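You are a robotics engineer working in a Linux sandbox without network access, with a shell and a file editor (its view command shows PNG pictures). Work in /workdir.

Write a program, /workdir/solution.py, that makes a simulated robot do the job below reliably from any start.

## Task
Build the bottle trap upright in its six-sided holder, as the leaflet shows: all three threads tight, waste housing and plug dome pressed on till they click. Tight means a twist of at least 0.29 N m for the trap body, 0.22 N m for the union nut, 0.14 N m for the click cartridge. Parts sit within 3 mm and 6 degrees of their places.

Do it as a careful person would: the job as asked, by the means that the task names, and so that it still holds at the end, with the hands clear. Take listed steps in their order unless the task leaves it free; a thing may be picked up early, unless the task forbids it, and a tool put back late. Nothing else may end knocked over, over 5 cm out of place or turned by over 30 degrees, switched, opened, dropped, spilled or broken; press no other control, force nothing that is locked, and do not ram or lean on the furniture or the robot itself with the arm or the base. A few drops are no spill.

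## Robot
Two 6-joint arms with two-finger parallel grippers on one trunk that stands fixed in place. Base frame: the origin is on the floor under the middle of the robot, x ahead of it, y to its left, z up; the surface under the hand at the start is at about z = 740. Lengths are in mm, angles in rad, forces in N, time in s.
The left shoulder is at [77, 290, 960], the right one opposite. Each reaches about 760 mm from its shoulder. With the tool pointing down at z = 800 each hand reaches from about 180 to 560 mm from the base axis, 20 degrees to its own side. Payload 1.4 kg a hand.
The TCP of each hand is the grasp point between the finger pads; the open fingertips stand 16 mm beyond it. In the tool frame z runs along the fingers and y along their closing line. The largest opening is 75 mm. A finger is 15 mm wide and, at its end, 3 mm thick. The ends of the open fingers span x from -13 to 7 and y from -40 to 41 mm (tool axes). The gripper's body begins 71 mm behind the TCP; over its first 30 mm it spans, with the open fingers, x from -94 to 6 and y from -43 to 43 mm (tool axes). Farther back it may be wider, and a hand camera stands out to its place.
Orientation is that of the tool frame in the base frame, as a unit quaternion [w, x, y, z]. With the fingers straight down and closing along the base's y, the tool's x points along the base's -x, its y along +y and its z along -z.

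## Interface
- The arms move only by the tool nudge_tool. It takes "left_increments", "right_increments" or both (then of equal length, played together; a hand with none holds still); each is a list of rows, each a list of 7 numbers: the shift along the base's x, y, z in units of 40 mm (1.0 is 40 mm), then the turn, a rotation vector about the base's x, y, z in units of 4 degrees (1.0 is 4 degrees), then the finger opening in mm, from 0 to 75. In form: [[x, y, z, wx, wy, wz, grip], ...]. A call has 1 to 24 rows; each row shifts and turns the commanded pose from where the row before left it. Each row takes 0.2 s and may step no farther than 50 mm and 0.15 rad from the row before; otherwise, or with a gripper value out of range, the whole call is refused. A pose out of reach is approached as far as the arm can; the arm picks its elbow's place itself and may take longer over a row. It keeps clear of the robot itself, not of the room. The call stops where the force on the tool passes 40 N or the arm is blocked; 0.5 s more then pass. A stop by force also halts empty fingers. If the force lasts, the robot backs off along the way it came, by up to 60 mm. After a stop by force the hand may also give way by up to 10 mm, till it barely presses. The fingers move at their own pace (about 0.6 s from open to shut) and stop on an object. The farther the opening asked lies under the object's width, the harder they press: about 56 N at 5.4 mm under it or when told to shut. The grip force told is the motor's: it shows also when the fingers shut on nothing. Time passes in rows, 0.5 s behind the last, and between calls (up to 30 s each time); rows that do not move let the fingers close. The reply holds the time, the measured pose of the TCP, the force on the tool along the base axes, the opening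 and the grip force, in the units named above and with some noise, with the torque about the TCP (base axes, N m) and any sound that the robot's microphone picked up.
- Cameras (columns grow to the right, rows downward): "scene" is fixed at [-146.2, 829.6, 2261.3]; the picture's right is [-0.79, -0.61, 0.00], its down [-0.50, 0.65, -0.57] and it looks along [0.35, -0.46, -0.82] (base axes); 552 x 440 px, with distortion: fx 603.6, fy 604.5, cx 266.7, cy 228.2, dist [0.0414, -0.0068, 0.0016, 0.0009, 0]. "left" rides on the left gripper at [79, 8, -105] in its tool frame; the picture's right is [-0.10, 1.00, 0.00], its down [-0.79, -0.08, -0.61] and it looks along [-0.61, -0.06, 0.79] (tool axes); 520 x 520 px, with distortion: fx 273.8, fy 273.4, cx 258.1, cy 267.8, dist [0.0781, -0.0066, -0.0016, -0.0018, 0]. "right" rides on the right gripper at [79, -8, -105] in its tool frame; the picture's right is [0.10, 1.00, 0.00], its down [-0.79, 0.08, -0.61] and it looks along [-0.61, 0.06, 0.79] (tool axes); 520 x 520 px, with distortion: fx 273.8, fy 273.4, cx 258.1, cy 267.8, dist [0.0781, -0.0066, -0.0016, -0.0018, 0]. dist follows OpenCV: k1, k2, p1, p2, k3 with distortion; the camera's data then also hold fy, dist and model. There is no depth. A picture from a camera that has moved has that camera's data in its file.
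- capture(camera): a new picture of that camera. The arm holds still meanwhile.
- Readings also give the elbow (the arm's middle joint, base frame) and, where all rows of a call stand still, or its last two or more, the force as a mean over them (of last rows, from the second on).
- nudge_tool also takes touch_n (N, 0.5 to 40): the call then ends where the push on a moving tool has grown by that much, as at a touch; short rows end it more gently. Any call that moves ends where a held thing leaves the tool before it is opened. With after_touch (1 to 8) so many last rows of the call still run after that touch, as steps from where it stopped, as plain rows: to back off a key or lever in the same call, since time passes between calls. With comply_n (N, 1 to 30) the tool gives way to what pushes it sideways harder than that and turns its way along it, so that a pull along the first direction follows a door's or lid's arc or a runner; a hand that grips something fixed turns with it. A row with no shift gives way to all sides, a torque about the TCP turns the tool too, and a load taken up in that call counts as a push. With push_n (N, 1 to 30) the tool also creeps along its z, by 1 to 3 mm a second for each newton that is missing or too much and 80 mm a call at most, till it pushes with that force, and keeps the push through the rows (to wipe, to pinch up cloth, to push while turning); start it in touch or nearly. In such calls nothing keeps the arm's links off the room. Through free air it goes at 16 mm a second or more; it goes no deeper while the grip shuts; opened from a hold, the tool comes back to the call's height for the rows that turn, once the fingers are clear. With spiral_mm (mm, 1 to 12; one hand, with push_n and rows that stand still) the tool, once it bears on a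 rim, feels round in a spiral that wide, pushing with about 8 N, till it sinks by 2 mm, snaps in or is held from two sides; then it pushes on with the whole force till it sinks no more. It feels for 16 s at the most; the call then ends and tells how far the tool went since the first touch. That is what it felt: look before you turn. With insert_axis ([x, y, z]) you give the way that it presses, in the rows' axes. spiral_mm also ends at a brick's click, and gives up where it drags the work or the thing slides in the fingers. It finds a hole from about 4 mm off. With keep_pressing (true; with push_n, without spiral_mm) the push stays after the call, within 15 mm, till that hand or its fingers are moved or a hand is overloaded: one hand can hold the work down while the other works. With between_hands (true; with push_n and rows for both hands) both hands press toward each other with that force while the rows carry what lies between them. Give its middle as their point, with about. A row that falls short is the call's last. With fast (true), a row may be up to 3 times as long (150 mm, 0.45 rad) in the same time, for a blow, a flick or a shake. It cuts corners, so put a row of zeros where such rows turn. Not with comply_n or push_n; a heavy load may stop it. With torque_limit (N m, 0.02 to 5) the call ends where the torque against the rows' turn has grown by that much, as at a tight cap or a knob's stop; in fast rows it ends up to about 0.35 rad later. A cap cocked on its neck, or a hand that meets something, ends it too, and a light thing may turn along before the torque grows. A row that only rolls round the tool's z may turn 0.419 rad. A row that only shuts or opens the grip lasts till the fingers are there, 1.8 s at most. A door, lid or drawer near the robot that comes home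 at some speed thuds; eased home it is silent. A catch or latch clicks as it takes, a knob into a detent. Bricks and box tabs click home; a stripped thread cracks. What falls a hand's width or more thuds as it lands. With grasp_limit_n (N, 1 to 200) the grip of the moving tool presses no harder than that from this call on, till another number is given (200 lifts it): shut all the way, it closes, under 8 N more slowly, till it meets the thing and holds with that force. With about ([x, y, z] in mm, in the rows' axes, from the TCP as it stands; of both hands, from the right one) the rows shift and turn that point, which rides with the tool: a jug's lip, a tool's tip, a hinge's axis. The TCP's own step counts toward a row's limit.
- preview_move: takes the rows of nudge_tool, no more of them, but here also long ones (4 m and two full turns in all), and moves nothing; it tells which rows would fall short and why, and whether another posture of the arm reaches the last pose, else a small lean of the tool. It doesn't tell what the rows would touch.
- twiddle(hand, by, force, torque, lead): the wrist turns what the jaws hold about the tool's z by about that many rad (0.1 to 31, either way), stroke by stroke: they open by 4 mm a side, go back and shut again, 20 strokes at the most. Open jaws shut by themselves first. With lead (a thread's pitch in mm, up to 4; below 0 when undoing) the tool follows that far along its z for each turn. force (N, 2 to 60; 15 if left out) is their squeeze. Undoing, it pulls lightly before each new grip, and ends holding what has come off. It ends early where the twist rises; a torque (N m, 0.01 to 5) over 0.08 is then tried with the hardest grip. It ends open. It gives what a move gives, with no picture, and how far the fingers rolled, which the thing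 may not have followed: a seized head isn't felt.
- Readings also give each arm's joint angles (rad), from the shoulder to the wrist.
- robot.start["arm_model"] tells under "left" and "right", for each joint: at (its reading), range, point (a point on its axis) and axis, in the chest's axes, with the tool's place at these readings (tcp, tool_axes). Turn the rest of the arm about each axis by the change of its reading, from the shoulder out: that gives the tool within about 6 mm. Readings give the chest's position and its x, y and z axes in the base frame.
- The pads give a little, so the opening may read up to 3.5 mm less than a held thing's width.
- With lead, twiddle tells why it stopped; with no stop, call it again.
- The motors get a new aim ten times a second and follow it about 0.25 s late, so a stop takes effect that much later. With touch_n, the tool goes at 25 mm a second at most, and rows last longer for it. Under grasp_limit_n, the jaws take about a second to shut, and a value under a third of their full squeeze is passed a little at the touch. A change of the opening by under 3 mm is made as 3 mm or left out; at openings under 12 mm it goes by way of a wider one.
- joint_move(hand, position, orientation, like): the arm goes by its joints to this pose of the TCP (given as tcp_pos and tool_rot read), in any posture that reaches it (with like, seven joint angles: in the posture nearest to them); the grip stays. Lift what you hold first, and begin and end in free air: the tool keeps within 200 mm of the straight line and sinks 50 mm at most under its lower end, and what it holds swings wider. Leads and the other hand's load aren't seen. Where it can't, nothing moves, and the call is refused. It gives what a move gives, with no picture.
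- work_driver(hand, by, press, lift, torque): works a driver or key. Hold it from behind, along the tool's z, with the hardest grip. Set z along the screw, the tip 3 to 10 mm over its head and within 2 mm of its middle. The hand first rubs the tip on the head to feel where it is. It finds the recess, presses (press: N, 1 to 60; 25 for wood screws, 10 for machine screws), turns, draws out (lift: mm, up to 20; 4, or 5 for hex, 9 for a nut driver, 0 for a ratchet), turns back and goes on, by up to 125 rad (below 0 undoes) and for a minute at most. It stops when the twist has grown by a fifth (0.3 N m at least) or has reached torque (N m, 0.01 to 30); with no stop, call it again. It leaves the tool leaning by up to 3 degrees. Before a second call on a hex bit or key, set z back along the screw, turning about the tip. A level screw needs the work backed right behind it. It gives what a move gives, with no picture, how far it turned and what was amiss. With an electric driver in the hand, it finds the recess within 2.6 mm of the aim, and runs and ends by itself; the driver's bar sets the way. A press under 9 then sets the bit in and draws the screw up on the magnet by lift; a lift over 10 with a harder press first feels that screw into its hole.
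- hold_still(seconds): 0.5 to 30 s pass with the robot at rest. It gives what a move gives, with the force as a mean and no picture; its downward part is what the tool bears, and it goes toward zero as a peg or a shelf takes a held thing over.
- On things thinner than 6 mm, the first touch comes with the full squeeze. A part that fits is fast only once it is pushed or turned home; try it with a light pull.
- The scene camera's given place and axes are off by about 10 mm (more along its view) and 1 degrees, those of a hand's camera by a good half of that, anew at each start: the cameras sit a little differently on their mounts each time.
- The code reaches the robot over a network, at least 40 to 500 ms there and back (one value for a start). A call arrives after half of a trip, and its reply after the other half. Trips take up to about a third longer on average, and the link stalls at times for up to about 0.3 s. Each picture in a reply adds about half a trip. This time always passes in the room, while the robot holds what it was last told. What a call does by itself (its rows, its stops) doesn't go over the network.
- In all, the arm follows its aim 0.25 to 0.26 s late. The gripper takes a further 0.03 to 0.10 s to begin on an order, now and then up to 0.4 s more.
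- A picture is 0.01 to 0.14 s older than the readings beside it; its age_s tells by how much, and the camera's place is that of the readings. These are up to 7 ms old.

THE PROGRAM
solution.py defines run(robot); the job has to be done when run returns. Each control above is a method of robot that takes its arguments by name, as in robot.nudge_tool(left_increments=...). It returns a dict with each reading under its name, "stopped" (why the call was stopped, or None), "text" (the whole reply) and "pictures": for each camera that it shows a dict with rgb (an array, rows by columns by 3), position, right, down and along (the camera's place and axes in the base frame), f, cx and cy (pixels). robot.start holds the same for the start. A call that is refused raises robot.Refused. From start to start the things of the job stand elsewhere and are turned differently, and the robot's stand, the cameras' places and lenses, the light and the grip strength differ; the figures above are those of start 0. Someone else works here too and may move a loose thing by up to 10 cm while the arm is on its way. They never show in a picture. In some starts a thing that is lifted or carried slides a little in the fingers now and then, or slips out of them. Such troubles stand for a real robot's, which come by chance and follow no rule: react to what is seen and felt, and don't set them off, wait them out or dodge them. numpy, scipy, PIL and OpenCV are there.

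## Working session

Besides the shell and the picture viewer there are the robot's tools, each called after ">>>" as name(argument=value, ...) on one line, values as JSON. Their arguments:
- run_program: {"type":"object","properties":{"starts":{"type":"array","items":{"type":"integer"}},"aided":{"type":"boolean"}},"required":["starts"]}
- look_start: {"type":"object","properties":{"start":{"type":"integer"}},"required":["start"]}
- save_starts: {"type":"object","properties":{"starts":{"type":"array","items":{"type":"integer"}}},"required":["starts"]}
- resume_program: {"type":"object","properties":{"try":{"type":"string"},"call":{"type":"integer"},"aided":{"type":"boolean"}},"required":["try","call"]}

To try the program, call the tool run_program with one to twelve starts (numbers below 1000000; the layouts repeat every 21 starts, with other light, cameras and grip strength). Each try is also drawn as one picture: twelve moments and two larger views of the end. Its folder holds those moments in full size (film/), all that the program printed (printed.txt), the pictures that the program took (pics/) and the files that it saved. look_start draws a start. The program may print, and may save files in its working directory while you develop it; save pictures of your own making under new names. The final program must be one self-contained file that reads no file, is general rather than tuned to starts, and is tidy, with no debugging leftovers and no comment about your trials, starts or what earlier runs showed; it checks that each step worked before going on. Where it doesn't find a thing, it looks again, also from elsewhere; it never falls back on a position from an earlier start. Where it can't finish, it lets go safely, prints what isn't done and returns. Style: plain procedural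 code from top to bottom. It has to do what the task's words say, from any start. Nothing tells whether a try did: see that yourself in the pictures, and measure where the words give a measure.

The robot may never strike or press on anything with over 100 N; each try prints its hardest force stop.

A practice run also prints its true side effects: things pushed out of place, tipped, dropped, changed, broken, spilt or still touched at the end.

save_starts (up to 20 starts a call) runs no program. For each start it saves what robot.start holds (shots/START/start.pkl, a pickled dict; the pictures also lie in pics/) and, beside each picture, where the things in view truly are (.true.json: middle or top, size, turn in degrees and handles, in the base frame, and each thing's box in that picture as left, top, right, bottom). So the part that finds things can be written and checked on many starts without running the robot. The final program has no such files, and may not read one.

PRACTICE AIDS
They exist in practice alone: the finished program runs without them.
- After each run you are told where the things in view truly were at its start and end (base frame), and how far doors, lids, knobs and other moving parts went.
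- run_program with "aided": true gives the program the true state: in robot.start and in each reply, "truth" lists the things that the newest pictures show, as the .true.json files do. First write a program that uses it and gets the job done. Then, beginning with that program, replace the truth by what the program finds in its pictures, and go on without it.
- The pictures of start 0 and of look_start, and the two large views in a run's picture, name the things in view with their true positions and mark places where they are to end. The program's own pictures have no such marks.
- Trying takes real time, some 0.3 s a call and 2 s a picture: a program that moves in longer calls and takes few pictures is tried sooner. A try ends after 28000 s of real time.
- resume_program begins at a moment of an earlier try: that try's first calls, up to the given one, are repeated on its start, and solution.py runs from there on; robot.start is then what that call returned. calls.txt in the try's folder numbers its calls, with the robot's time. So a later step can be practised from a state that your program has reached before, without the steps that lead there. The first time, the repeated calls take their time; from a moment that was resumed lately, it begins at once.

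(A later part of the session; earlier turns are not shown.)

```bash
cd /workdir/dev; cat src/40_see.py src/45_shapes.py src/46_parts.py
```

```text
# ---------------------------------------------------------------- pictures

# A shut finger in the tool frame: its outline as the hand's camera sees it, and convex pieces that cover it.
FINGER = np.array([[-43.1, 1.8, -28.8], [-18.4, 0.23, -0.3], [-4.4, 0.05, 14.8], [5.7, 0.23, 15.4],
                   [6.8, 2.47, 14.9], [6.8, 7.4, -12.3], [6.95, 22.5, -48.8]])
GRIPPER_PIECES = [np.vstack([FINGER[1:6], [[6.8, 0.6, -12.3], [-29, 0.9, -12.3]]]),
                  np.vstack([FINGER[[0, 5, 6]], [[6.8, 0.6, -12.3], [-29, 0.9, -12.3], [7, 25, -75], [7, 2, -75], [-75, 2, -60]]]),
                  np.array([[7, 25, -60], [7, -40, -60], [40, 25, -110], [40, -40, -110], [-80, 25, -60], [-80, -40, -60]])]
FINGERS, COVERED = 1, 2  # marks for what hides a pixel


def make_view(picture, hand=None):
    """A picture with its camera's true pose and the colour planes in which edges are sought."""
    u, _, vt = np.linalg.svd(np.array([picture["right"], picture["down"], picture["along"]], float).T)
    view = SimpleNamespace(lens=picture, rgb=picture["rgb"], hand=hand, pose=(np.array(picture["position"], float), u @ vt))
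    red, green, blue = np.moveaxis(16 * np.sqrt(view.rgb.astype(np.float32) + 4), 2, 0)
    planes = np.dstack([(red + green + blue) / 3, 1.5 * (red - green), 0.4 * (red + green) - 0.8 * blue])
    view.planes = cv2.GaussianBlur(planes, (0, 0), 0.6)
    view.hidden, view.edges = np.zeros(view.rgb.shape[:2], np.uint8), {}
    if hand:
        view.read = compose(view.pose, invert(mount(hand)))
        view.gap = S.gap[hand]
        locate_view(view)
    return view


def locate_view(view):
    view.tool = true_pose(view.hand, view.read)
    view.pose = compose(view.tool, mount(view.hand, S.errors[view.hand]))
    view.hidden = np.zeros_like(view.hidden)
    for piece, mark in zip(GRIPPER_PIECES, (FINGERS, FINGERS, COVERED)):
        for side in (1, -1):
            hide(view, place(view.tool, (piece + [0, view.gap / 2, 0]) * [1, side, 1]), mark)


def hide_hand(view, hand, point):
    """Marks where the other hand's fingers stand in front of a point."""
    for side in (1, -1):
        pieces = [place(here(hand), (piece + [0, S.gap[hand] / 2, 0]) * [1, side, 1]) for piece in GRIPPER_PIECES]
        if norm((pieces[0][1] - view.pose[0])[:2]) < norm((point - view.pose[0])[:2]) + 5:
            for piece in pieces:
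                hide(view, piece, COVERED, 3)


def hide(view, corners, mark, margin=2):
    """Marks the part of the picture that a convex thing covers."""
    between = (corners[:, None] + corners[None]).reshape(-1, 3) / 2
    uv = np.clip(pixels(view, between), -3000, 3000)
    hull = cv2.convexHull(np.round(uv).astype(np.int32))
    cv2.fillConvexPoly(view.hidden, hull, mark)
    cv2.polylines(view.hidden, [hull], True, mark, 2 * margin)


def look(camera):
    picture = S.robot.capture(camera=camera)["pictures"][camera]
    return make_view(picture, camera if camera in SIDE else None)


def lens_pixels(lens, points):
    depth = np.maximum(points[..., 2], 1e-3)
    x, y = points[..., 0] / depth, points[..., 1] / depth
    k1, k2, p1, p2 = lens.get("dist", [0] * 4)[:4]
    r2 = np.minimum(x * x + y * y, 4)
    k = 1 + k1 * r2 + k2 * r2 * r2
    return np.stack([lens["f"] * (x * k + 2 * p1 * x * y + p2 * (r2 + 2 * x * x)) + lens["cx"],
                     lens.get("fy", lens["f"]) * (y * k + p1 * (r2 + 2 * y * y) + 2 * p2 * x * y) + lens["cy"]], -1)


def pixels(view, points):
    return lens_pixels(view.lens, (np.asarray(points, float) - view.pose[0]) @ view.pose[1])


def rays(view, uv):
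    lens = view.lens
    uv = np.asarray(uv, float)
    points = np.concatenate([(uv - [lens["cx"], lens["cy"]]) / lens["f"], np.ones(uv.shape[:-1] + (1,))], -1)
    for _ in range(12):
        points[..., :2] += 0.85 * (uv - lens_pixels(lens, points)) / lens["f"]
    return points @ view.pose[1].T


def sample(image, uv, blend=cv2.INTER_LINEAR):
    """The image at a grid or list of pixel places; zero outside."""
    if uv.ndim == 2:
        return sample(image, uv[None], blend)[0]
    return cv2.remap(image, np.clip(uv.astype(np.float32), -9, 9999), None, blend)


def in_sight(view, uv, between=False):
    """Which pixel places are in the picture and not hidden; the fingers don't hide what is between them."""
    height, width = view.hidden.shape
    within = (np.abs(uv[..., 0] - width / 2) < width / 2 - 5) & (np.abs(uv[..., 1] - height / 2) < height / 2 - 5)
    return within & (sample(view.hidden, uv, cv2.INTER_NEAREST) <= FINGERS * between)


def trace(view, outline, pose):
    """An outline's points that a picture shows: in space, in pixels, their normals, and if they lie between the fingers."""
    points, tangents = outline(place(invert(pose), view.pose[0]))
    points = np.vstack([place(pose, points), view.pose[0] - view.pose[1][:, 2]])
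    between = np.abs((points - view.tool[0]) @ view.tool[1][:, 1]) < view.gap / 2 + 1 if view.hand else np.zeros(len(points), bool)
    uv = pixels(view, points)
    seen = in_sight(view, uv, between) & ((points - view.pose[0]) @ view.pose[1][:, 2] > 20)
    along = unit(pixels(view, points[seen] + 0.05 * tangents[seen[:-1]] @ pose[1].T) - uv[seen])
    return points[seen], uv[seen], along[:, ::-1] * [-1, 1], between[seen]


def find_edges(view, uv, normals, reach, colour=None, between=np.zeros(1, bool)):
    """For each point, how far along its normal the best edge lies, and how clear that edge is."""
    steps = np.arange(-reach - 1.5, reach + 1.51, 0.5)
    lines = uv[:, None] + steps[None, :, None] * normals[:, None]
    along = (normals[:, ::-1] * [1, -1])[:, None]
    profile = sum(sample(view.planes, lines + k * along) for k in (-1, 0, 1)) / 3
    change = profile[:, 2:] - profile[:, :-2]
    slope = norm(change) if colour is None else np.maximum(change @ colour, 0)
    steps = steps[1:-1]
    middle = slope[:, 1:-1]
    peak = (middle >= slope[:, :-2]) & (middle > slope[:, 2:]) & in_sight(view, lines[:, 2:-2], between[:, None])
    merit = peak * np.minimum(middle, 25) ** 0.7 * np.exp(-0.5 * (steps[1:-1] / (0.6 * reach)) ** 2)
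    best = merit.argmax(1) + 1
    a, b, c = (slope[np.arange(len(uv)), best + k] for k in (-1, 0, 1))
    found = merit.max(1) > 0
    offset = steps[best] + 0.25 * (a - c) / np.minimum(a - 2 * b + c, -1e-6)
    return np.where(found, offset, 0), found * np.clip((b - 1.5) / 8, 0, 1)


def edge_terms(view, outline, pose, reach, colour=None):
    """An outline's misses in a picture, their weights, and how a shift and turn of the pose changes them."""
    points, uv, normals, between = trace(view, outline, pose)
    if not len(points):
        return np.zeros(0), np.zeros(0), np.zeros((0, 6))
    misses, weights = find_edges(view, uv, normals, reach, colour, between)
    shift = np.stack([((pixels(view, points + 0.05 * e) - uv) * normals).sum(1) / 0.05 for e in np.eye(3)], 1)
    return misses, weights, np.hstack([shift, np.cross(points - pose[0], shift)])


def fit_pose(views, outline, pose, spread, reaches=(6, 4, 3, 2, 1.5), colour=None, centre=None):
    """Moves a thing's pose till its outline lies on the pictures' edges.

    spread tells how far the pose may stray from centre (the first pose if left out): three shifts and
    three turns in the base axes, or their covariance. The fit's support is the share of the outline found.
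    Where two cameras see the thing, its distance from each follows from the other's picture, not from its size.
    """
    centre = pose if centre is None else centre
    spread = np.asarray(spread, float)
    stereo = len({view.hand for view in views}) > 1
    prior = np.eye(6 + len(views)) / 25
    prior[:6, :6] = np.diag(spread ** -2.0) if spread.ndim == 1 else np.linalg.inv(spread)
    for reach in reaches:
        terms = [edge_terms(view, outline, pose, reach, colour) for view in views]
        misses, weights, J = (np.concatenate(t) for t in zip(*terms))
        depths = [np.outer(t[2][:, :3] @ unit(pose[0] - view.pose[0]), own) for t, view, own in zip(terms, views, np.eye(len(views)))]
        J = np.hstack([J, stereo * np.vstack(depths)])
        strayed = np.r_[pose[0] - centre[0], turn_vector(pose[1] @ centre[1].T), np.zeros(len(views))]
        step = 0 * strayed
        for scale in (reach, reach / 2, reach / 3, reach / 4):
            trust = weights / (1 + ((misses - J @ step) / scale) ** 2) ** 2 / max(reach / 2, 1.0) ** 2
            information = J.T @ (J * trust[:, None])
            step = np.linalg.solve(information + prior, J.T @ (trust * misses) - prior @ strayed)
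        pose = pose[0] + step[:3], turn(step[3:6]) @ pose[1]
    hits = np.sqrt(weights) * np.exp(-0.5 * ((misses - J @ step) / 0.6) ** 2)
    by_view = np.split(hits, np.cumsum([len(t[0]) for t in terms])[:-1])
    return SimpleNamespace(pose=pose, information=information[:6, :6], count=len(hits), support=hits.sum() / max(len(hits), 1),
                           least=min((part.mean() for part in by_view if len(part) > 10), default=0),
                           strayed=(strayed + step) @ prior @ (strayed + step))


def edge_maps(view, blur):
    """How clear an edge there is at each pixel, for eight directions, stacked into one image; clutter counts against it."""
    if blur not in view.edges:
        gx, gy = (cv2.Sobel(view.planes, cv2.CV_32F, k, 1 - k, scale=1 / 8) for k in (1, 0))
        xx, xy, yy = (gx * gx).sum(2), (gx * gy).sum(2), (gy * gy).sum(2)
        angle = np.arctan2(2 * xy, xx - yy) / 2
        slope = np.sqrt(np.hypot(2 * xy, xx - yy))
        grid = np.dstack(np.meshgrid(*(np.arange(n, dtype=np.float32) for n in slope.shape[::-1])))
        across = np.dstack([np.cos(angle), np.sin(angle)])
        crest = slope >= np.maximum(sample(slope, grid + across), sample(slope, grid - across))
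        clear = crest * np.sqrt(np.clip((slope - 1.5) / 7, 0, 1))
        maps = [clear * np.cos(angle - k * np.pi / 8) ** 12 for k in range(8)]
        maps = [np.minimum(2.5 * blur * cv2.GaussianBlur(m, (0, 0), blur), 1) for m in np.float32(maps)]
        view.edges[blur] = np.uint8(np.vstack([120 * (m + 1 - 0.7 * cv2.blur(m, (21, 21))) + 0.5 for m in maps]))
    return view.edges[blur]


def scan(view, outline, pose, shifts, blur=1.0):
    """For each shift of a thing, how much of its outline then lies on edges: the sum, and how many points show."""
    points, _, normals, between = trace(view, outline, pose)
    if not len(points):
        return np.zeros(len(shifts)), np.zeros(len(shifts))
    uv = lens_pixels(view.lens, np.float32((points - view.pose[0]) @ view.pose[1]) + np.float32(shifts @ view.pose[1])[:, None])
    seen = in_sight(view, uv, between)
    uv[..., 1] += view.hidden.shape[0] * (np.round(np.arctan2(normals[:, 1], normals[:, 0]) * 8 / np.pi) % 8)
    return (sample(edge_maps(view, blur), uv) * seen).sum(1) / 120 - seen.sum(1), seen.sum(1)


def peaks(scores, places, apart, count):
    """The indices of the best scores whose places lie apart."""
    scores, found = np.array(scores, float), []
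    while len(found) < count and scores.max() > -np.inf:
        found.append(scores.argmax())
        scores[norm(places - places[found[-1]]) < apart] = -np.inf
    return found


def freeze(outline, pose, views):
    """An outline that stays as the cameras see it at this pose."""
    eyes = np.array([place(invert(pose), view.pose[0]) for view in views])
    shown = [outline(eye) for eye in eyes]
    return lambda eye: shown[norm(eyes - eye).argmin()]


def locate(views, outline, guesses, spread):
    """Finds a thing within twice the spread (a covariance) of one of some guessed poses; the first is the likeliest."""
    sizes, axes = np.linalg.eigh(spread[:3, :3])
    pixel = min(norm(guesses[0][0] - view.pose[0]) / view.lens["f"] for view in views)
    for blur in (1.0, 1.5, 2.2, 3.2):
        step = 1.4 * blur * pixel
        counts = (2 * np.sqrt(sizes) / step).astype(int)
        if np.prod(2 * counts + 1) < min(5000, 15000 / len(guesses)):
            break
    shifts = np.stack(np.meshgrid(*(np.arange(-n, n + 1) * step for n in counts)), -1).reshape(-1, 3) @ axes.T
    penalty = 0.01 * (shifts @ np.linalg.inv(spread[:3, :3]) * shifts).sum(1)
    finds = []
    for guess in guesses:
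        frozen = freeze(outline, guess, views)
        total, count = np.sum([scan(view, frozen, guess, shifts, blur) for view in views], 0)
        scores = total / max(count.max(), 1) - penalty
        finds += [(scores[k], guess, frozen, shifts[k], max(count.max(), 1)) for k in peaks(scores, shifts, 2.5 * step, 3)]
    fits = []
    for _, guess, frozen, shift, count in sorted(finds, key=lambda find: -find[0])[:min(2 + len(guesses), 8)]:
        fit = fit_pose(views, frozen, (guess[0] + shift, guess[1]), spread, (2 + 2 * blur, 3, 2, 1.5), centre=guess)
        fits.append((fit.support * min(fit.count / count + 0.2, 1) - 0.01 * fit.strayed + 0.02 * (guess is guesses[0]), fit.pose, guess))
    _, pose, guess = max(fits, key=lambda fit: fit[0])
    return fit_pose(views, outline, pose, spread, (2, 1.5), centre=guess)
# ---------------------------------------------------------------- turned shapes

def turned(profile, pose=(np.zeros(3), np.eye(3))):
    """A solid of revolution from its profile: corners (radius, height, shows as a crease), counter-clockwise."""
    profile = np.array(profile, float)
    section = np.zeros((int(5 * profile[:, 1].max()) + 12, int(5 * profile[:, 0].max()) + 7), np.uint8)
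    cv2.fillPoly(section, [np.round(80 * (profile[:, :2] + [0, 1])).astype(np.int32)], 1, shift=4)
    return SimpleNamespace(profile=profile, pose=pose, section=cv2.erode(section, np.ones((4, 4), np.uint8)))


def shifted(pieces, pose):
    return [SimpleNamespace(**{**vars(piece), "pose": compose(pose, piece.pose)}) for piece in pieces]


def inside(pieces, points):
    found = np.zeros(points.shape[:-1], bool)
    for piece in pieces:
        local = (points - piece.pose[0]) @ piece.pose[1]
        uv = 5 * np.stack([np.hypot(local[..., 0], local[..., 1]), local[..., 2] + 1], -1)
        found |= sample(piece.section, uv, cv2.INTER_NEAREST) > 0
    return found


def turned_edges(piece, eye, spacing):
    """Points and directions along the rims and flanks of a turned piece that may show from the eye."""
    eye = place(invert(piece.pose), eye)
    toward, far = bearing(eye), np.hypot(*eye[:2])
    corners = piece.profile[:, :2]
    sides = np.roll(corners, -1, 0) - corners
    normals = unit(sides[:, ::-1] * [1, -1])
    points, tangents = [np.zeros((0, 3))], [np.zeros((0, 3))]
    for k, (radius, height, crease) in enumerate(piece.profile):
        if radius > 1:
            angles = np.linspace(-np.pi, np.pi, 2 * int(np.pi * radius / spacing) + 6, endpoint=False)
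            sight = unit(np.c_[far * np.cos(angles) - radius, far * np.sin(angles), 0 * angles + eye[2] - height])[:, ::2]
            before, after = sight @ normals[k - 1], sight @ normals[k]
            rim = (before * after < 0) & (normals[k - 1] @ sides[k] < 0)
            shows = rim | (np.minimum(before, after) > 0.12) & bool(crease)
            ways = np.c_[np.cos(angles + toward), np.sin(angles + toward), 0 * angles][shows]
            points.append(radius * ways + [0, 0, height])
            tangents.append(np.cross(UP, ways) * np.where(before > 0, -1, 1)[shows, None])
        if normals[k, 0] > 0.05 and norm(sides[k]) > 2.5:
            cosine = (radius - normals[k, 1] * (eye[2] - height) / normals[k, 0]) / max(far, 1e-6)
            count = int(norm(sides[k]) / spacing) + 1
            for side in (1, -1) if abs(cosine) < 1 else ():
                plane = np.array([level(toward + side * np.arccos(cosine)), UP])
                points.append((corners[k] + sides[k] * (np.arange(count)[:, None] + 0.5) / count) @ plane)
                tangents.append(np.tile(-side * unit(sides[k]) @ plane, (count, 1)))
    return place(piece.pose, np.vstack(points)), np.vstack(tangents) @ piece.pose[1].T
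# ---------------------------------------------------------------- the parts, in the leaflet's order

def part(profile, grips, squeeze, mate, seat, let_go=0.0, lying=None, slope=0.0, free=0.0):
    """Describes a part.

    grips: (width, height that the fingertips go down to, distance from the axis); squeeze: the grip in N; mate: what it goes on;
    seat: its foot's height in the trap; let_go: how far above that it is let go; lying: its middle's height when it lies on its side;
    free: how far it goes down past its mate's top before the fit gets close.
    """
    radius = max(corner[0] for corner in profile)
    return SimpleNamespace(pieces=[turned(profile)], grips=[(*grip, 0)[:3] for grip in grips], squeeze=squeeze, mate=mate, seat=seat,
                           let_go=let_go, lying=lying or radius, slope=slope, free=free, height=max(corner[1] for corner in profile), radius=radius)


PARTS = {
    "cup": part([(0, 0, 0), (22, 0, 0), (22, 14, 0), (28, 19, 0), (28, 44, 1), (24.45, 44, 0), (24.45, 57.3, 0), (23.5, 58, 0),
                 (21.25, 58, 1), (21.25, 15, 0), (0, 15, 0)], [(56, 24)], 30, "holder", 8),
    "seal": part([(25.35, 1, 0), (26.1, 0, 0), (29, 0, 0), (30, 1, 0), (30, 3, 0), (29, 4, 0), (26.1, 4, 0), (25.35, 3, 0)],
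                 [(4.6, -1.5, 27.7), (4.6, -1.5, -27.7)], 12, "cup", 52, 17),
    "body": part([(26.1, 0, 1), (29.7, 0, 1), (29.7, 14, 0), (28.1, 14, 0), (28.1, 53, 1), (25, 56, 1), (20.5, 56, 0), (20.5, 70, 0),
                  (19.5, 72, 0), (17.65, 72, 1), (17.65, 20, 0), (26.1, 20, 0)], [(41, 58), (60, 9)], 40, "cup", 56, 6, 28.3, 0.04),
    "tube": part([(14, 0, 0), (15.4, 0, 0), (16, 0.8, 0), (16, 99.2, 0), (15.4, 100, 0), (14, 100, 1)], [(32, 74)], 30, "body", 84),
    "washer": part([(17.5, 0, 1), (19.1, 0, 1), (20.5, 8, 1), (16.4, 8, 1)], [(41, -2)], 12, "tube", 128, 3),
    "nut": part([(21.5, 0, 0), (25.8, 0, 1), (25.8, 21, 0), (24, 24, 1), (16.7, 24, 1), (16.7, 21, 0), (21.5, 21, 0)], [(52, 5)], 30, "tube", 116, 6, free=18),
    "housing": part([(16.5, 0, 0), (21.1, 0, 1), (21.1, 19.3, 0), (24.1, 22, 0), (24.1, 40, 0), (29, 40, 0), (29, 44, 1), (21.5, 44, 0),
                     (21.5, 47.6, 0), (20.3, 49, 0), (18.65, 49, 1), (18.65, 20, 0), (0, 20, 0), (0, 19, 0), (16.5, 19, 0)], [(58, 33)], 200, "tube", 168, 1),
    "gasket": part([(22, 0, 0), (29, 0, 1), (29, 7, 0), (28, 8, 0), (22.8, 8, 0), (22, 7.2, 0)], [(7, 2.5, 25.5), (7, 2.5, -25.5)], 12, "housing", 212, 7.5),
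    "strainer": part([(4.5, 0, 0), (16.3, 0, 0), (17.85, 1.5, 0), (17.85, 18, 0), (30, 18, 0), (29.25, 20.2, 1), (18, 22, 1),
                      (15.6, 18, 1), (15.6, 2, 0), (4.5, 2, 0)], [(60, 11), (5, 20, 26)], 25, "housing", 201, 12),
    "cartridge": part([(0, 0, 0), (3, 0, 0), (3.75, 1, 0), (3.75, 18, 0), (10.9, 18, 1), (10.9, 50, 1), (4.1, 50, 0), (4.1, 57.3, 0),
                       (3.3, 58, 0), (0, 58, 0)], [(22, 40), (22, 30), (22, 36)], 30, "strainer", 186, 5, free=18),
    "dome": part([(0, 0, 0), (12.3, 0, 0), (12.3, 9, 0), (29, 9, 0), (28.2, 16.4, 1), (21, 19.2, 0), (11, 21.3, 0), (0, 22, 0)],
                 [(58, 5)], 200, "cartridge", 236, 1),
}
PARTS["body"].pieces.append(turned([(13.15, 20, 0), (15.8, 20, 0), (15.8, 47, 1), (13.15, 47, 1)], (np.array([0, 0, 35.0]), ry(np.pi / 2))))
CLICKS = "housing", "dome"
CUP_FOOT = 45.0, 14.0  # across flats, height


def foot_edges(eye):
    """The edges of the cup's six-sided foot that face the eye."""
    corners = hexagon(CUP_FOOT[0])
    points, tangents = prism_edges(corners, 0, CUP_FOOT[1], eye, 3, rim_only=True)
    heights = np.arange(1.0, CUP_FOOT[1], 1.5)
    upright = np.array([[*corner, z] for corner in corners for z in heights])
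    low = points[:, 2] < 1
    return np.vstack([points[low], upright]), np.vstack([tangents[low], np.tile(UP, (len(upright), 1))])


def part_outline(name, others=(), pose=(np.zeros(3), np.eye(3)), anchor=0.0, spacing=3.0):
    """The outline of a part or the holder at a pose, less what it and other parts (name, pose) hide.

    It is given about the point at the height anchor on the part's axis.
    """
    pieces = PARTS[name].pieces if name in PARTS else []
    covers = [piece for other, at in others for piece in shifted(PARTS[other].pieces, compose(invert(pose), at))]

    def solid(points):
        found = inside([*pieces, *covers], points)
        if name == "cup":
            found |= (across_flats(points) < CUP_FOOT[0] - 0.6) & (np.abs(points[..., 2] - CUP_FOOT[1] / 2) < CUP_FOOT[1] / 2 - 0.2)
            if "holder" in S.fixed and norm((pose[0] - S.fixed["holder"][0])[:2]) < 20:
                found |= holder_solid(place(compose(invert(S.fixed["holder"]), pose), points))
        return found

    def outline(eye):
        eye = eye + anchor * UP
        curves = [turned_edges(piece, eye, spacing) for piece in pieces] or [holder_outline(eye)]
        if name == "cup":
            above = curves[0][0][:, 2] > CUP_FOOT[1] + 0.5
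            curves = [(curves[0][0][above], curves[0][1][above]), foot_edges(eye)]
        points, tangents = unhidden(curves, eye, solid, 100)
        return points - anchor * UP, tangents
    return outline
```

```bash
cd /workdir/dev; cat src/55_world.py src/65_survey.py src/66_find.py src/70_grasp.py
```

```text
# ---------------------------------------------------------------- what stands on the table

# Blocks (middle, half size, turn) that make up the holder and the rack.
FIXED_BLOCKS = {"holder": [([0, 0, 3], [50, 70, 3.5], 0)] + [([0, 0, 10], [20.9, 36.1, 9], k * np.pi / 3) for k in range(3)],
                "rack": [([0, 0, 3], [40, 120, 3.5], 0), ([0, 17.5, 10], [12, 93, 4], 0), ([0, -102, 14], [13, 13, 13], 0)]}
LEAFLET_LEAN, LEAFLET_HALF = 0.35, 210.0


def part_blocks(name, pose):
    """Cylinders that cover a part."""
    blocks = []
    for piece in shifted(PARTS[name].pieces, pose):
        for (r0, z0, _), (r1, z1, _) in zip(piece.profile, np.roll(piece.profile, -1, 0)):
            if z1 > z0 + 1.5:
                blocks.append(((place(piece.pose, [0, 0, (z0 + z1) / 2]), piece.pose[1]), [max(r0, r1)] * 2 + [(z1 - z0) / 2], True))
    return blocks


def fixed_blocks(name):
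    return [(compose(S.fixed[name], (middle, rz(yaw))), half, False) for middle, half, yaw in FIXED_BLOCKS[name]]


def seat_pose(name, yaw=0.0, above=0.0):
    return compose(S.fixed["holder"], ([0, 0, PARTS[name].seat + above], rz(yaw)))


def parts_before(name):
    return list(PARTS)[:list(PARTS).index(name)]


def obstacles(but=(), turn_of=None):
    """Blocks that cover everything the arms could hit, but for the named things: now, or when a part's turn has come."""
    blocks = [((np.array([0, 0, 885.0]), np.eye(3)), [145, 420, 20], False)]
    if S.unseen:
        blocks.append(((np.array([0, 0, TABLE]), np.eye(3)), [1000, 1000, PARTS["tube"].height], False))
    for name, pose in S.fixed.items():
        if name == "leaflet" and name not in but:
            blocks.append((compose(pose, ([57, 0, 130], ry(LEAFLET_LEAN))), [10, 215, 145] + S.leaflet_doubt, False))
        elif name not in but:
            blocks += fixed_blocks(name)
    for name, pose in S.places.items():
        if name not in but:
            due = turn_of and name in parts_before(turn_of) and name not in S.built
            blocks += part_blocks(name, seat_pose(name) if due else pose)
    return blocks


def part_balls(name, pose):
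    """Balls that roughly cover a part."""
    balls = []
    for (middle, axes), (radius, _, half), _ in part_blocks(name, pose):
        size = min(radius, max(half, 4))
        rim = [(radius - size) * level(a) for a in np.arange(8) * np.pi / 4]
        balls += [[*(middle + axes @ (at + [0, 0, z])), size] for at in rim for z in {size - half, 0, half - size} if z == 0 or half > size]
    return np.array(balls)
# ---------------------------------------------------------------- finding the parts

def view_of(target, distance, earlier=()):
    """Takes a picture of a spot on the table, from a side from which the earlier ones don't show it."""
    sights = [unit(target - view.pose[0]) for view in earlier if norm(target - view.pose[0]) < 1.5 * distance and in_sight(view, pixels(view, [target]))[0]]
    choices = []
    for hand in (hand for hand in SIDE if target[1] * SIDE[hand] > -150):
        room = room_for(hand)
        for aside in np.arange(-75, 76, 15) * DEG:
            for tilt, farther in ((-15, 1), (0, 1), (12, 1), (24, 1), (36, 1), (0, 1.25), (24, 1.25), (36, 1.25), (36, 1.6), (48, 1.6), (48, 2.1)):
                pose = viewpoint(hand, target, tool(bearing(target - shoulder(hand)) + aside, tilt * DEG), farther * distance, (0, -0.45))
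                if slack(hand, pose) > 0.1 and room(pose) > 30:
                    sight = unit(target - place(pose, mount(hand)[0]))
                    novelty = min([norm(sight - seen) for seen in sights] + [0.6])
                    choices.append((2 * novelty - farther - 0.1 * abs(aside) - 0.01 * abs(tilt - 24) - norm(target - shoulder(hand)) / 2000, hand, pose))
    if not choices:
        raise Trouble("a spot on the table can't be looked at")
    _, hand, pose = max(choices, key=lambda choice: choice[0])
    S.grip[hand] = 75.0
    travel(hand, pose)
    return look(hand)


def look_round(earlier=()):
    """Pictures of all the table round the holder, of each spot from two new sides."""
    views = []
    for y in (400, 135, -135, -400):
        for x in (-160, -160, 140, 140):
            views.append(view_of(place(S.fixed["holder"], [x, y, 0]), 320, [*earlier, *views]))
            learn_from(views[-1])
    return views
# How each paint differs from the table's, as logarithms of red over green and of green over blue.
PAINTS = {"table": (0, 0), "plain": (0.13, -0.09), "wood": (0.4, 0.32), "red": (1.1, 0.29), "blue": (-0.4, -0.68), "brass": (0.41, 1.26)}
# What gives a part away, as paint_spots takes it. The tube mirrors the table, but its mouth is dark.
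PATCHES = {"plain": ("plain", 22, 17, 52, 12), "seal": ("black", 12, 27.5, 42, 3), "tube": ("black", 98, 5, 24, 4), "washer": ("blue", 14, 18, 36, 2),
           "gasket": ("red", 6, 25, 42, 2), "cartridge": ("brass", 14, 6, 32, 2)}


def shows(view, points):
    """Which points of space are in a picture's free part."""
    return in_sight(view, pixels(view, points)) & ((points - view.pose[0]) @ view.pose[1][:, 2] > 20)


def table_grid(cell):
    x, y = np.meshgrid(np.arange(-360, 381, cell), np.arange(-600, 601, cell), indexing="ij")
    return place(S.fixed["holder"], np.dstack([x, y, 0 * x]))


def paint(view, name):
    """Where a picture shows one of the paints, or black."""
    if not hasattr(view, "paints"):
        logs = np.log(cv2.GaussianBlur(view.rgb.astype(np.float32), (0, 0), 1) + 6)
        spots = table_grid(15)[6:-14, 6:-6].reshape(-1, 3)
        spots = spots[shows(view, spots)]
        logs -= np.median(sample(logs, pixels(view, spots)) if len(spots) > 20 else logs[:200].reshape(-1, 3), 0)
        view.paints = cdist((logs[..., :2] - logs[..., 1:]).reshape(-1, 2), list(PAINTS.values())).argmin(1).reshape(view.hidden.shape).astype(np.uint8)
        view.black = logs.mean(2) < -1.15
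    return np.float32(view.black if name == "black" else view.paints == list(PAINTS).index(name))


def leaflet_outline(eye):
    """The leaflet's lower edge and the lower ends of its sides."""
    slope = ry(LEAFLET_LEAN)[:, 2]
    foot = [([0, y, 0], [0, 1, 0]) for y in np.linspace(-LEAFLET_HALF, LEAFLET_HALF, 30)]
    sides = [(up * slope + [0, y, 0], slope) for y in (-LEAFLET_HALF, LEAFLET_HALF) for up in np.arange(4, 70, 4)]
    return [np.array(column, float) for column in zip(*foot, *sides)]


def find_leaflet(views):
    """Finds the leaflet by where it covers the table."""
    start = S.fixed["leaflet"]
    line = place(start, [[20, y, 20] for y in range(-300, 301, 50)])
    views = sorted(views, key=lambda view: -shows(view, line).sum())[:8]
    masks = [SimpleNamespace(**{**vars(view), "edges": {}, "planes": cv2.GaussianBlur(np.dstack([40 * paint(view, "table")] * 3), (0, 0), 1.2)})
             for view in views]
    guesses = [(start[0], start[1] @ rz(a * DEG)) for a in sorted(range(-20, 21, 4), key=abs)]
    S.fixed["leaflet"] = locate(masks, leaflet_outline, guesses, spread_in(start[1], [30, 75, 0.5], [0.1, 0.1, 3])).pose
    S.leaflet_doubt = np.zeros(3)


def past_leaflet(view, points):
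    """Which points the leaflet doesn't cover, seen from a camera."""
    page = invert(compose(S.fixed["leaflet"], (np.zeros(3), ry(LEAFLET_LEAN))))
    eye, points = place(page, view.pose[0]), place(page, points)
    crossing = eye + (points - eye) * (eye[0] / np.minimum(eye[0] - points[..., :1], -1e-6))
    return (points[..., 0] < 0) | (np.abs(crossing[..., 1]) > LEAFLET_HALF + 5)


def paint_spots(views, colour, height, radius, clear, count):
    """The places at a height over the table where the pictures agree on a ring of paint with none at the distance clear round it."""
    cell = 5
    grid = table_grid(cell) + height * UP
    total, weights = 0, 0.1
    for view in views:
        sight = view.pose[0] - grid
        weight = shows(view, grid) * past_leaflet(view, grid) * (sight[..., 2] / norm(sight)) ** 2 * (300 / np.maximum(norm(sight), 250)) ** 2
        total, weights = total + weight * sample(paint(view, colour), pixels(view, grid)), weights + weight
    plan = cv2.GaussianBlur(np.float32(total / weights), (0, 0), 0.6)
    cells = np.dstack(np.indices(plan.shape)[::-1])
    ring, round_it = ([sample(plan, cells + r / cell * level(a)[:2]) for a in np.arange(12) * np.pi / 6] for r in (radius, clear))
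    page = place(invert(S.fixed["leaflet"]), grid)
    free = (page[..., 0] < -5) | (np.abs(page[..., 1]) > LEAFLET_HALF + 15)
    scores = (free * (np.mean(ring, 0) - np.percentile(round_it, 75, 0))).ravel()
    grid, paints = grid.reshape(-1, 3), (free * plan ** 3).ravel() + 1e-9
    spots = [grid[k] for k in peaks(scores, grid, 0.9 * clear, count) if scores[k] > max(0.25 * scores.max(), 0.05)]
    for _ in range(3):
        spots = [np.average(grid, 0, paints * (norm(grid - spot) < 0.9 * clear)) for spot in spots]
    return spots


def rest_poses(name, fallen):
    """The ways in which a part may rest on the table: lists of its turns, and its middle's height."""
    part, yaws = PARTS[name], np.arange(0, 360, 15) * DEG
    turns = yaws[:4] if name == "cup" else yaws if name == "body" else [0]
    upright = [([rz(yaw) @ rx(flip) for yaw in turns], part.height / 2) for flip in (0, np.pi)]
    lying = [([rz(yaw) @ rx(np.pi / 2 + part.slope) @ rz(roll) for yaw in yaws], part.lying) for roll in ((-0.25, np.pi + 0.25) if name == "body" else (0,))]
    if not fallen:
        return lying if name in ("body", "cartridge") else upright[:1]
    return upright[:1 if name in ("seal", "tube", "gasket") else 2] * (name != "cartridge") + lying * (part.height > 15)


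def ground_under(spot):
    """The height of the table, the rack's rails or the wooden plates at a spot."""
    tops = [pose[0][2] + half[2] for pose, half, _ in fixed_blocks("holder") + fixed_blocks("rack")[:2]
            if (np.abs(place(invert(pose), spot))[:2] < np.add(half[:2], 3)).all()]
    return max([TABLE] + tops)


def best_views(views, spot, radius):
    """The few nearest pictures that show all of a spot from above."""
    ring = spot + radius * np.array([level(a) for a in np.arange(6)] + [UP])
    merits = [(shows(view, ring) & past_leaflet(view, ring)).mean() ** 3 * (view.pose[0] - spot)[2] / max(norm(view.pose[0] - spot), 200) ** 2
              for view in views]
    return [views[k] for k in np.argsort(merits)[::-1][:3] if merits[k] > 0.4 * max(merits)]


def fit_resting(views, name, spot, turns, height):
    """Fits a part that rests in one of some turns with its middle near a spot."""
    part = PARTS[name]
    middle = np.array([*spot[:2], ground_under(spot) + height])
    views = best_views(views, middle, part.radius)
    if not views:
        return SimpleNamespace(score=0)
    lies, perched = not standing((0, turns[0] * np.sign(turns[0][2, 2]))), name == "cartridge"
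    spread = spread_in(np.eye(3), [7, 7, 5 if perched else 2], [7 if perched else 2] * 2 + [8] if lies else [0.5, 0.5, 8 if len(turns) > 1 else 0.01])
    outline = part_outline(name, anchor=part.height / 2, spacing=4)
    fit = locate(views, outline, [(middle, R) for R in turns], spread)
    alone = [fit_pose([view], outline, fit.pose, [2] * 3 + [DEG] * 3, (3, 1.5)) for view in views]
    fit.score = np.average([own.support for own in alone], weights=[own.count + 1 for own in alone]) - 0.005 * fit.strayed
    fit.pose = place(fit.pose, -part.height / 2 * UP), fit.pose[1]
    return fit


def find_parts(views, names, fallen=False):
    """Finds parts in pictures of the table, the clearest first, away from those that are known; gives the names of those not found."""
    finds, spots = [], {}
    for name in names:
        part = PARTS[name]
        for turns, height in rest_poses(name, fallen):
            key = PATCHES.get(name, PATCHES["plain"]) if name != "tube" or height > part.radius else PATCHES["plain"]
            if key not in spots:
                spots[key] = paint_spots(views, *key)
            for spot in spots[key]:
                if all(norm((spot - centre_of(other, pose))[:2]) > 15 for other, pose in S.places.items() if other not in names):
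                    finds.append((fit_resting(views, name, spot, turns, height), name))
    missing, taken = list(names), []
    for fit, name in sorted(finds, key=lambda find: -find[0].score):
        if name in missing and fit.score > 0.35:
            middle, colour = centre_of(name, fit.pose), PATCHES.get(name, PATCHES["plain"])[0]
            if all(norm((middle - at)[:2]) > 35 for at, its_colour in taken if its_colour == colour):
                S.places[name] = fit.pose
                missing.remove(name)
                taken.append((middle, colour))
    S.finds = finds
    return missing
# ---------------------------------------------------------------- choosing grasps

PAD = np.array([-2.0, 0.0, 8.0])  # the point of the finger pads that is put on a part's axis


def grasp(name, zone, heading, tilt, roll=0.0):
    """The tool's pose in a part's frame. Rolled by a quarter turn, it takes a flange by its faces."""
    R = tool(heading, tilt)
    pad = PAD + [0, 0, (2, 2, 5)[zone] * (name == "cartridge")]
    dip = max((R @ (pad - corner))[2] for corner in FINGER[2:5] * [1, 0, 1])
    _, height, aside = PARTS[name].grips[zone]
    point = height * UP - aside * level(heading) if abs(roll) > 1 else (height + dip) * UP + aside * R[:, 1]
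    return point - R @ rz(roll) @ pad, R @ rz(roll)


def opening_for(name, zone):
    return min(PARTS[name].grips[zone][0] + 18, 75)


def by_wall(name):
    return PARTS[name].grips[0][2] != 0


def standing(pose):
    return pose[1][2, 2] > 0.9


def centre_of(name, pose):
    return place(pose, PARTS[name].height / 2 * UP)


def grounded(name, pose):
    """A part's pose, raised if it seems to reach into the table."""
    least = PARTS[name].height / 2 if abs(pose[1][2, 2]) > 0.9 else PARTS[name].lying
    return pose[0] + max(TABLE + least - centre_of(name, pose)[2], 0) * UP, pose[1]


def backed(pose, distance=50.0):
    """The pose from which the hand comes in to this one."""
    return pose[0] - distance * unit(pose[1][:, 2] - 0.4 * UP), pose[1]


def grasps(name, pose):
    """Ways to hold a part that rests at this pose: (zone, heading, tilt, roll) in its own frame."""
    if standing(pose):
        leans = [(zone, tilt, 0) for zone in range(1 + by_wall(name)) for tilt in (-24, -12, 0, 12, 22, 30, 37, 43, 48, 52, 56, 61)]
        leans += [(1, 68, roll) for roll in (-90, 90) if name == "strainer"]
        return [(zone, heading, tilt * DEG, roll * DEG) for heading in np.arange(0, 360, 15) * DEG for zone, tilt, roll in leans]
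    below = bearing(-pose[1][2])
    zones = [zone for zone, grip in enumerate(PARTS[name].grips) if not grip[2]]
    return [(zone, below + slope * DEG + (tilt < 0) * np.pi, tilt * DEG, roll * DEG) for zone in zones
            for slope in (0, -12, 12, -24, 24) for tilt in (*range(42, 143, 6), *range(-138, -37, 6))
            for roll in ((0, -16, 16) if name == "cartridge" else (0,))]


def merit(hand, pose, balls, nearest, brush=0.0, elbow=0.6):
    """How comfortably a hand gets to a pose and away again, if it may seem to brush things by so much; zero where it can't."""
    ease = min(slack(hand, pose, elbow), 0.4)
    if ease < 0.03 or slack(hand, backed(pose), elbow) < 0.03:
        return 0.0
    room = min(nearest(arm_balls(hand, at, balls)) for at in (pose, backed(pose, 20), backed(pose)))
    return np.interp(room, [-brush, 0, 0.8, 4], [0, 0.3 * (brush > 0), 0.6, 1]) * (ease / 0.4) ** 0.5 * (1 - 0.8 * abs(pose[1][2, 1]))


def pick_options(name, turn_of=None):
    """The grasps that can be made on a resting part, the best first: (merit, hand, way)."""
    pose, options = grounded(name, S.places[name]), []
    nearest, itself = surroundings(obstacles([name], turn_of)), surroundings(part_blocks(name, (np.zeros(3), np.eye(3))), False)
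    for hand in SIDE:
        for zone, (width, _, aside) in enumerate(PARTS[name].grips):
            balls, shut = hand_balls(hand, opening_for(name, zone)), hand_balls(hand, width + 3)
            for way in (way for way in grasps(name, pose) if way[0] == zone):
                at = compose(pose, grasp(name, *way))
                worth = merit(hand, at, balls, nearest, 2.5)
                if worth and (aside or itself(np.c_[place(grasp(name, *way[:3]), shut[:, :3]), shut[:, 3]]) > 0):
                    straight = 0.7 + 0.3 * np.cos(bearing(at[1][:, 1]) - bearing(at[0] - shoulder(hand)) - np.pi / 2)
                    options.append((worth * straight * (0.5 if way[3] or zone > 1 else 1), hand, way))
    return sorted(options, reverse=True)


def rise(name):
    """How far above its seat a part is clear of those before it."""
    return max([HOLDER_TOP] + [PARTS[other].seat + PARTS[other].height for other in parts_before(name)]) - PARTS[name].seat


def seat_chooser(name):
    """A function that tells, for a grasp, how well the part can be brought to its seat and by which turn: (merit, yaw)."""
    nearest, known = surroundings(obstacles([name, "holder"] if name == "cup" else [name], name)), {}

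    def best_turn(hand, way):
        zone, heading, tilt, roll = way
        width, _, aside = PARTS[name].grips[zone]
        if zone and not aside or roll or not 0 <= tilt < (45 if name in CLICKS else 92) * DEG:
            return 0.0, 0.0
        hold, balls = grasp(name, *way), hand_balls(hand, width + 10)
        outward = bearing(S.fixed["holder"][0] - shoulder(hand)) - bearing(S.fixed["holder"][1][:, 0]) - heading
        best = 0.0, 0.0
        for yaw in np.arange(6) * 60 * DEG if name == "cup" else outward + np.array([0, -20, 20, -45, 45, -70, 70]) * DEG:
            worth = merit(hand, compose(seat_pose(name, yaw, PARTS[name].let_go + 3), hold), balls, nearest, elbow=BENT_ELBOW)
            if worth and slack(hand, compose(seat_pose(name, yaw, rise(name) + 25), hold)) > 0.05:
                lean = 1 - 0.5 * abs(tilt - (12 if aside else 30) * DEG)
                best = max(best, (worth * lean * (0.55 + 0.45 * np.cos(yaw - outward)), yaw))
        return best

    def choose(hand, way):
        key = hand, way[0], *way[2:], round(wrap(way[1], 60 * DEG), 2) if name == "cup" else 0
        if key not in known:
            known[key] = way[1], *best_turn(hand, way)
        heading, worth, yaw = known[key]
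        return worth, yaw + heading - way[1]
    return choose


def plan_direct(name, options):
    """The best of some grasps for taking a part straight to its seat: (merit, hand, way, yaw)."""
    choose = seat_chooser(name)
    return max(((worth * at_seat, hand, way, yaw) for worth, hand, way in options for at_seat, yaw in [choose(hand, way)]), default=(0,))


def laid_down(name, pose, spot, yaw):
    """A resting part's pose when it is turned about the upright and put on the bare table at a spot."""
    R = pose[1]
    if standing(pose):
        return np.array([*spot, TABLE]), rz(yaw) @ swing(R[:, 2], UP) @ R
    R = rz(yaw) @ swing(R[:, 2], unit(R[:, 2] * [1, 1, name == "body"])) @ R
    return np.array([*spot, TABLE + PARTS[name].lying]) - PARTS[name].height / 2 * R[:, 2], R


def plan_move(name, options):
    """The best way to put a part where it can be taken better: (merit, hand, way, new pose)."""
    pose, now, then = S.places[name], obstacles([name]), obstacles([name], name)
    near_now, near_then, clear, choose = surroundings(now), surroundings(then), surroundings(now + then, False), seat_chooser(name)
    size = np.hypot(PARTS[name].radius, PARTS[name].height / 2 * (not standing(pose)))
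    spots = [(x, y) for x in range(240, 580, 40) for y in range(-480, 481, 40) if clear(np.array([[x, y, TABLE + 15, size]])) > 25]
    flat = laid_down(name, pose, spots[0], 0)
    finals = [(choose(hand, way)[0], hand, way) for hand in SIDE for way in grasps(name, flat)
              if standing(pose) or abs((flat[1] @ grasp(name, *way)[1])[2, 1]) < 0.1]
    finals = [final for final in finals if final[0] > 0.5 * max(finals)[0]] or options
    random, balls, best = np.random.default_rng(0), {}, (0,)

    def worth_at(staged, option, nearest):
        worth, hand, way = option
        if (hand, way[0]) not in balls:
            balls[hand, way[0]] = hand_balls(hand, opening_for(name, way[0]))
        return worth * merit(hand, compose(staged, grasp(name, *way)), balls[hand, way[0]], nearest, 4)

    for _ in range(2500):
        staged = laid_down(name, pose, spots[random.integers(len(spots))], random.uniform(-np.pi, np.pi))
        first = options[int(random.random() ** 2 * len(options))]
        ease = worth_at(staged, first, near_now)
        if ease * (max(finals)[0] + 0.02) > best[0]:
            later = max(worth_at(staged, finals[k], near_then) for k in random.integers(len(finals), size=6))
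            roomy = min(clear(np.array([[*centre_of(name, staged), size]])), 70) / 70
            near = np.exp(-((norm((centre_of(name, staged) - shoulder(first[1]))[:2]) - 370) / 200) ** 2)
            best = max(best, (ease * (later + 0.02 * near) * roomy, *first[1:], staged), key=lambda plan: plan[0])
    return best


def in_the_way(name):
    """Whether a part should be moved before its turn: it has rolled against something, or the trap would bar it."""
    pose = S.places[name]
    if name == "cartridge" and surroundings(obstacles([name, "rack", "leaflet"]), False)(part_balls(name, pose)) < 4:
        return bool(pick_options(name))
    if norm((centre_of(name, pose) - S.fixed["holder"][0])[:2]) > 160:
        return False
    now, then = (max(pick_options(name, turn_of), default=(0,))[0] for turn_of in (None, name))
    return then < 0.4 and now > 1.5 * then
```

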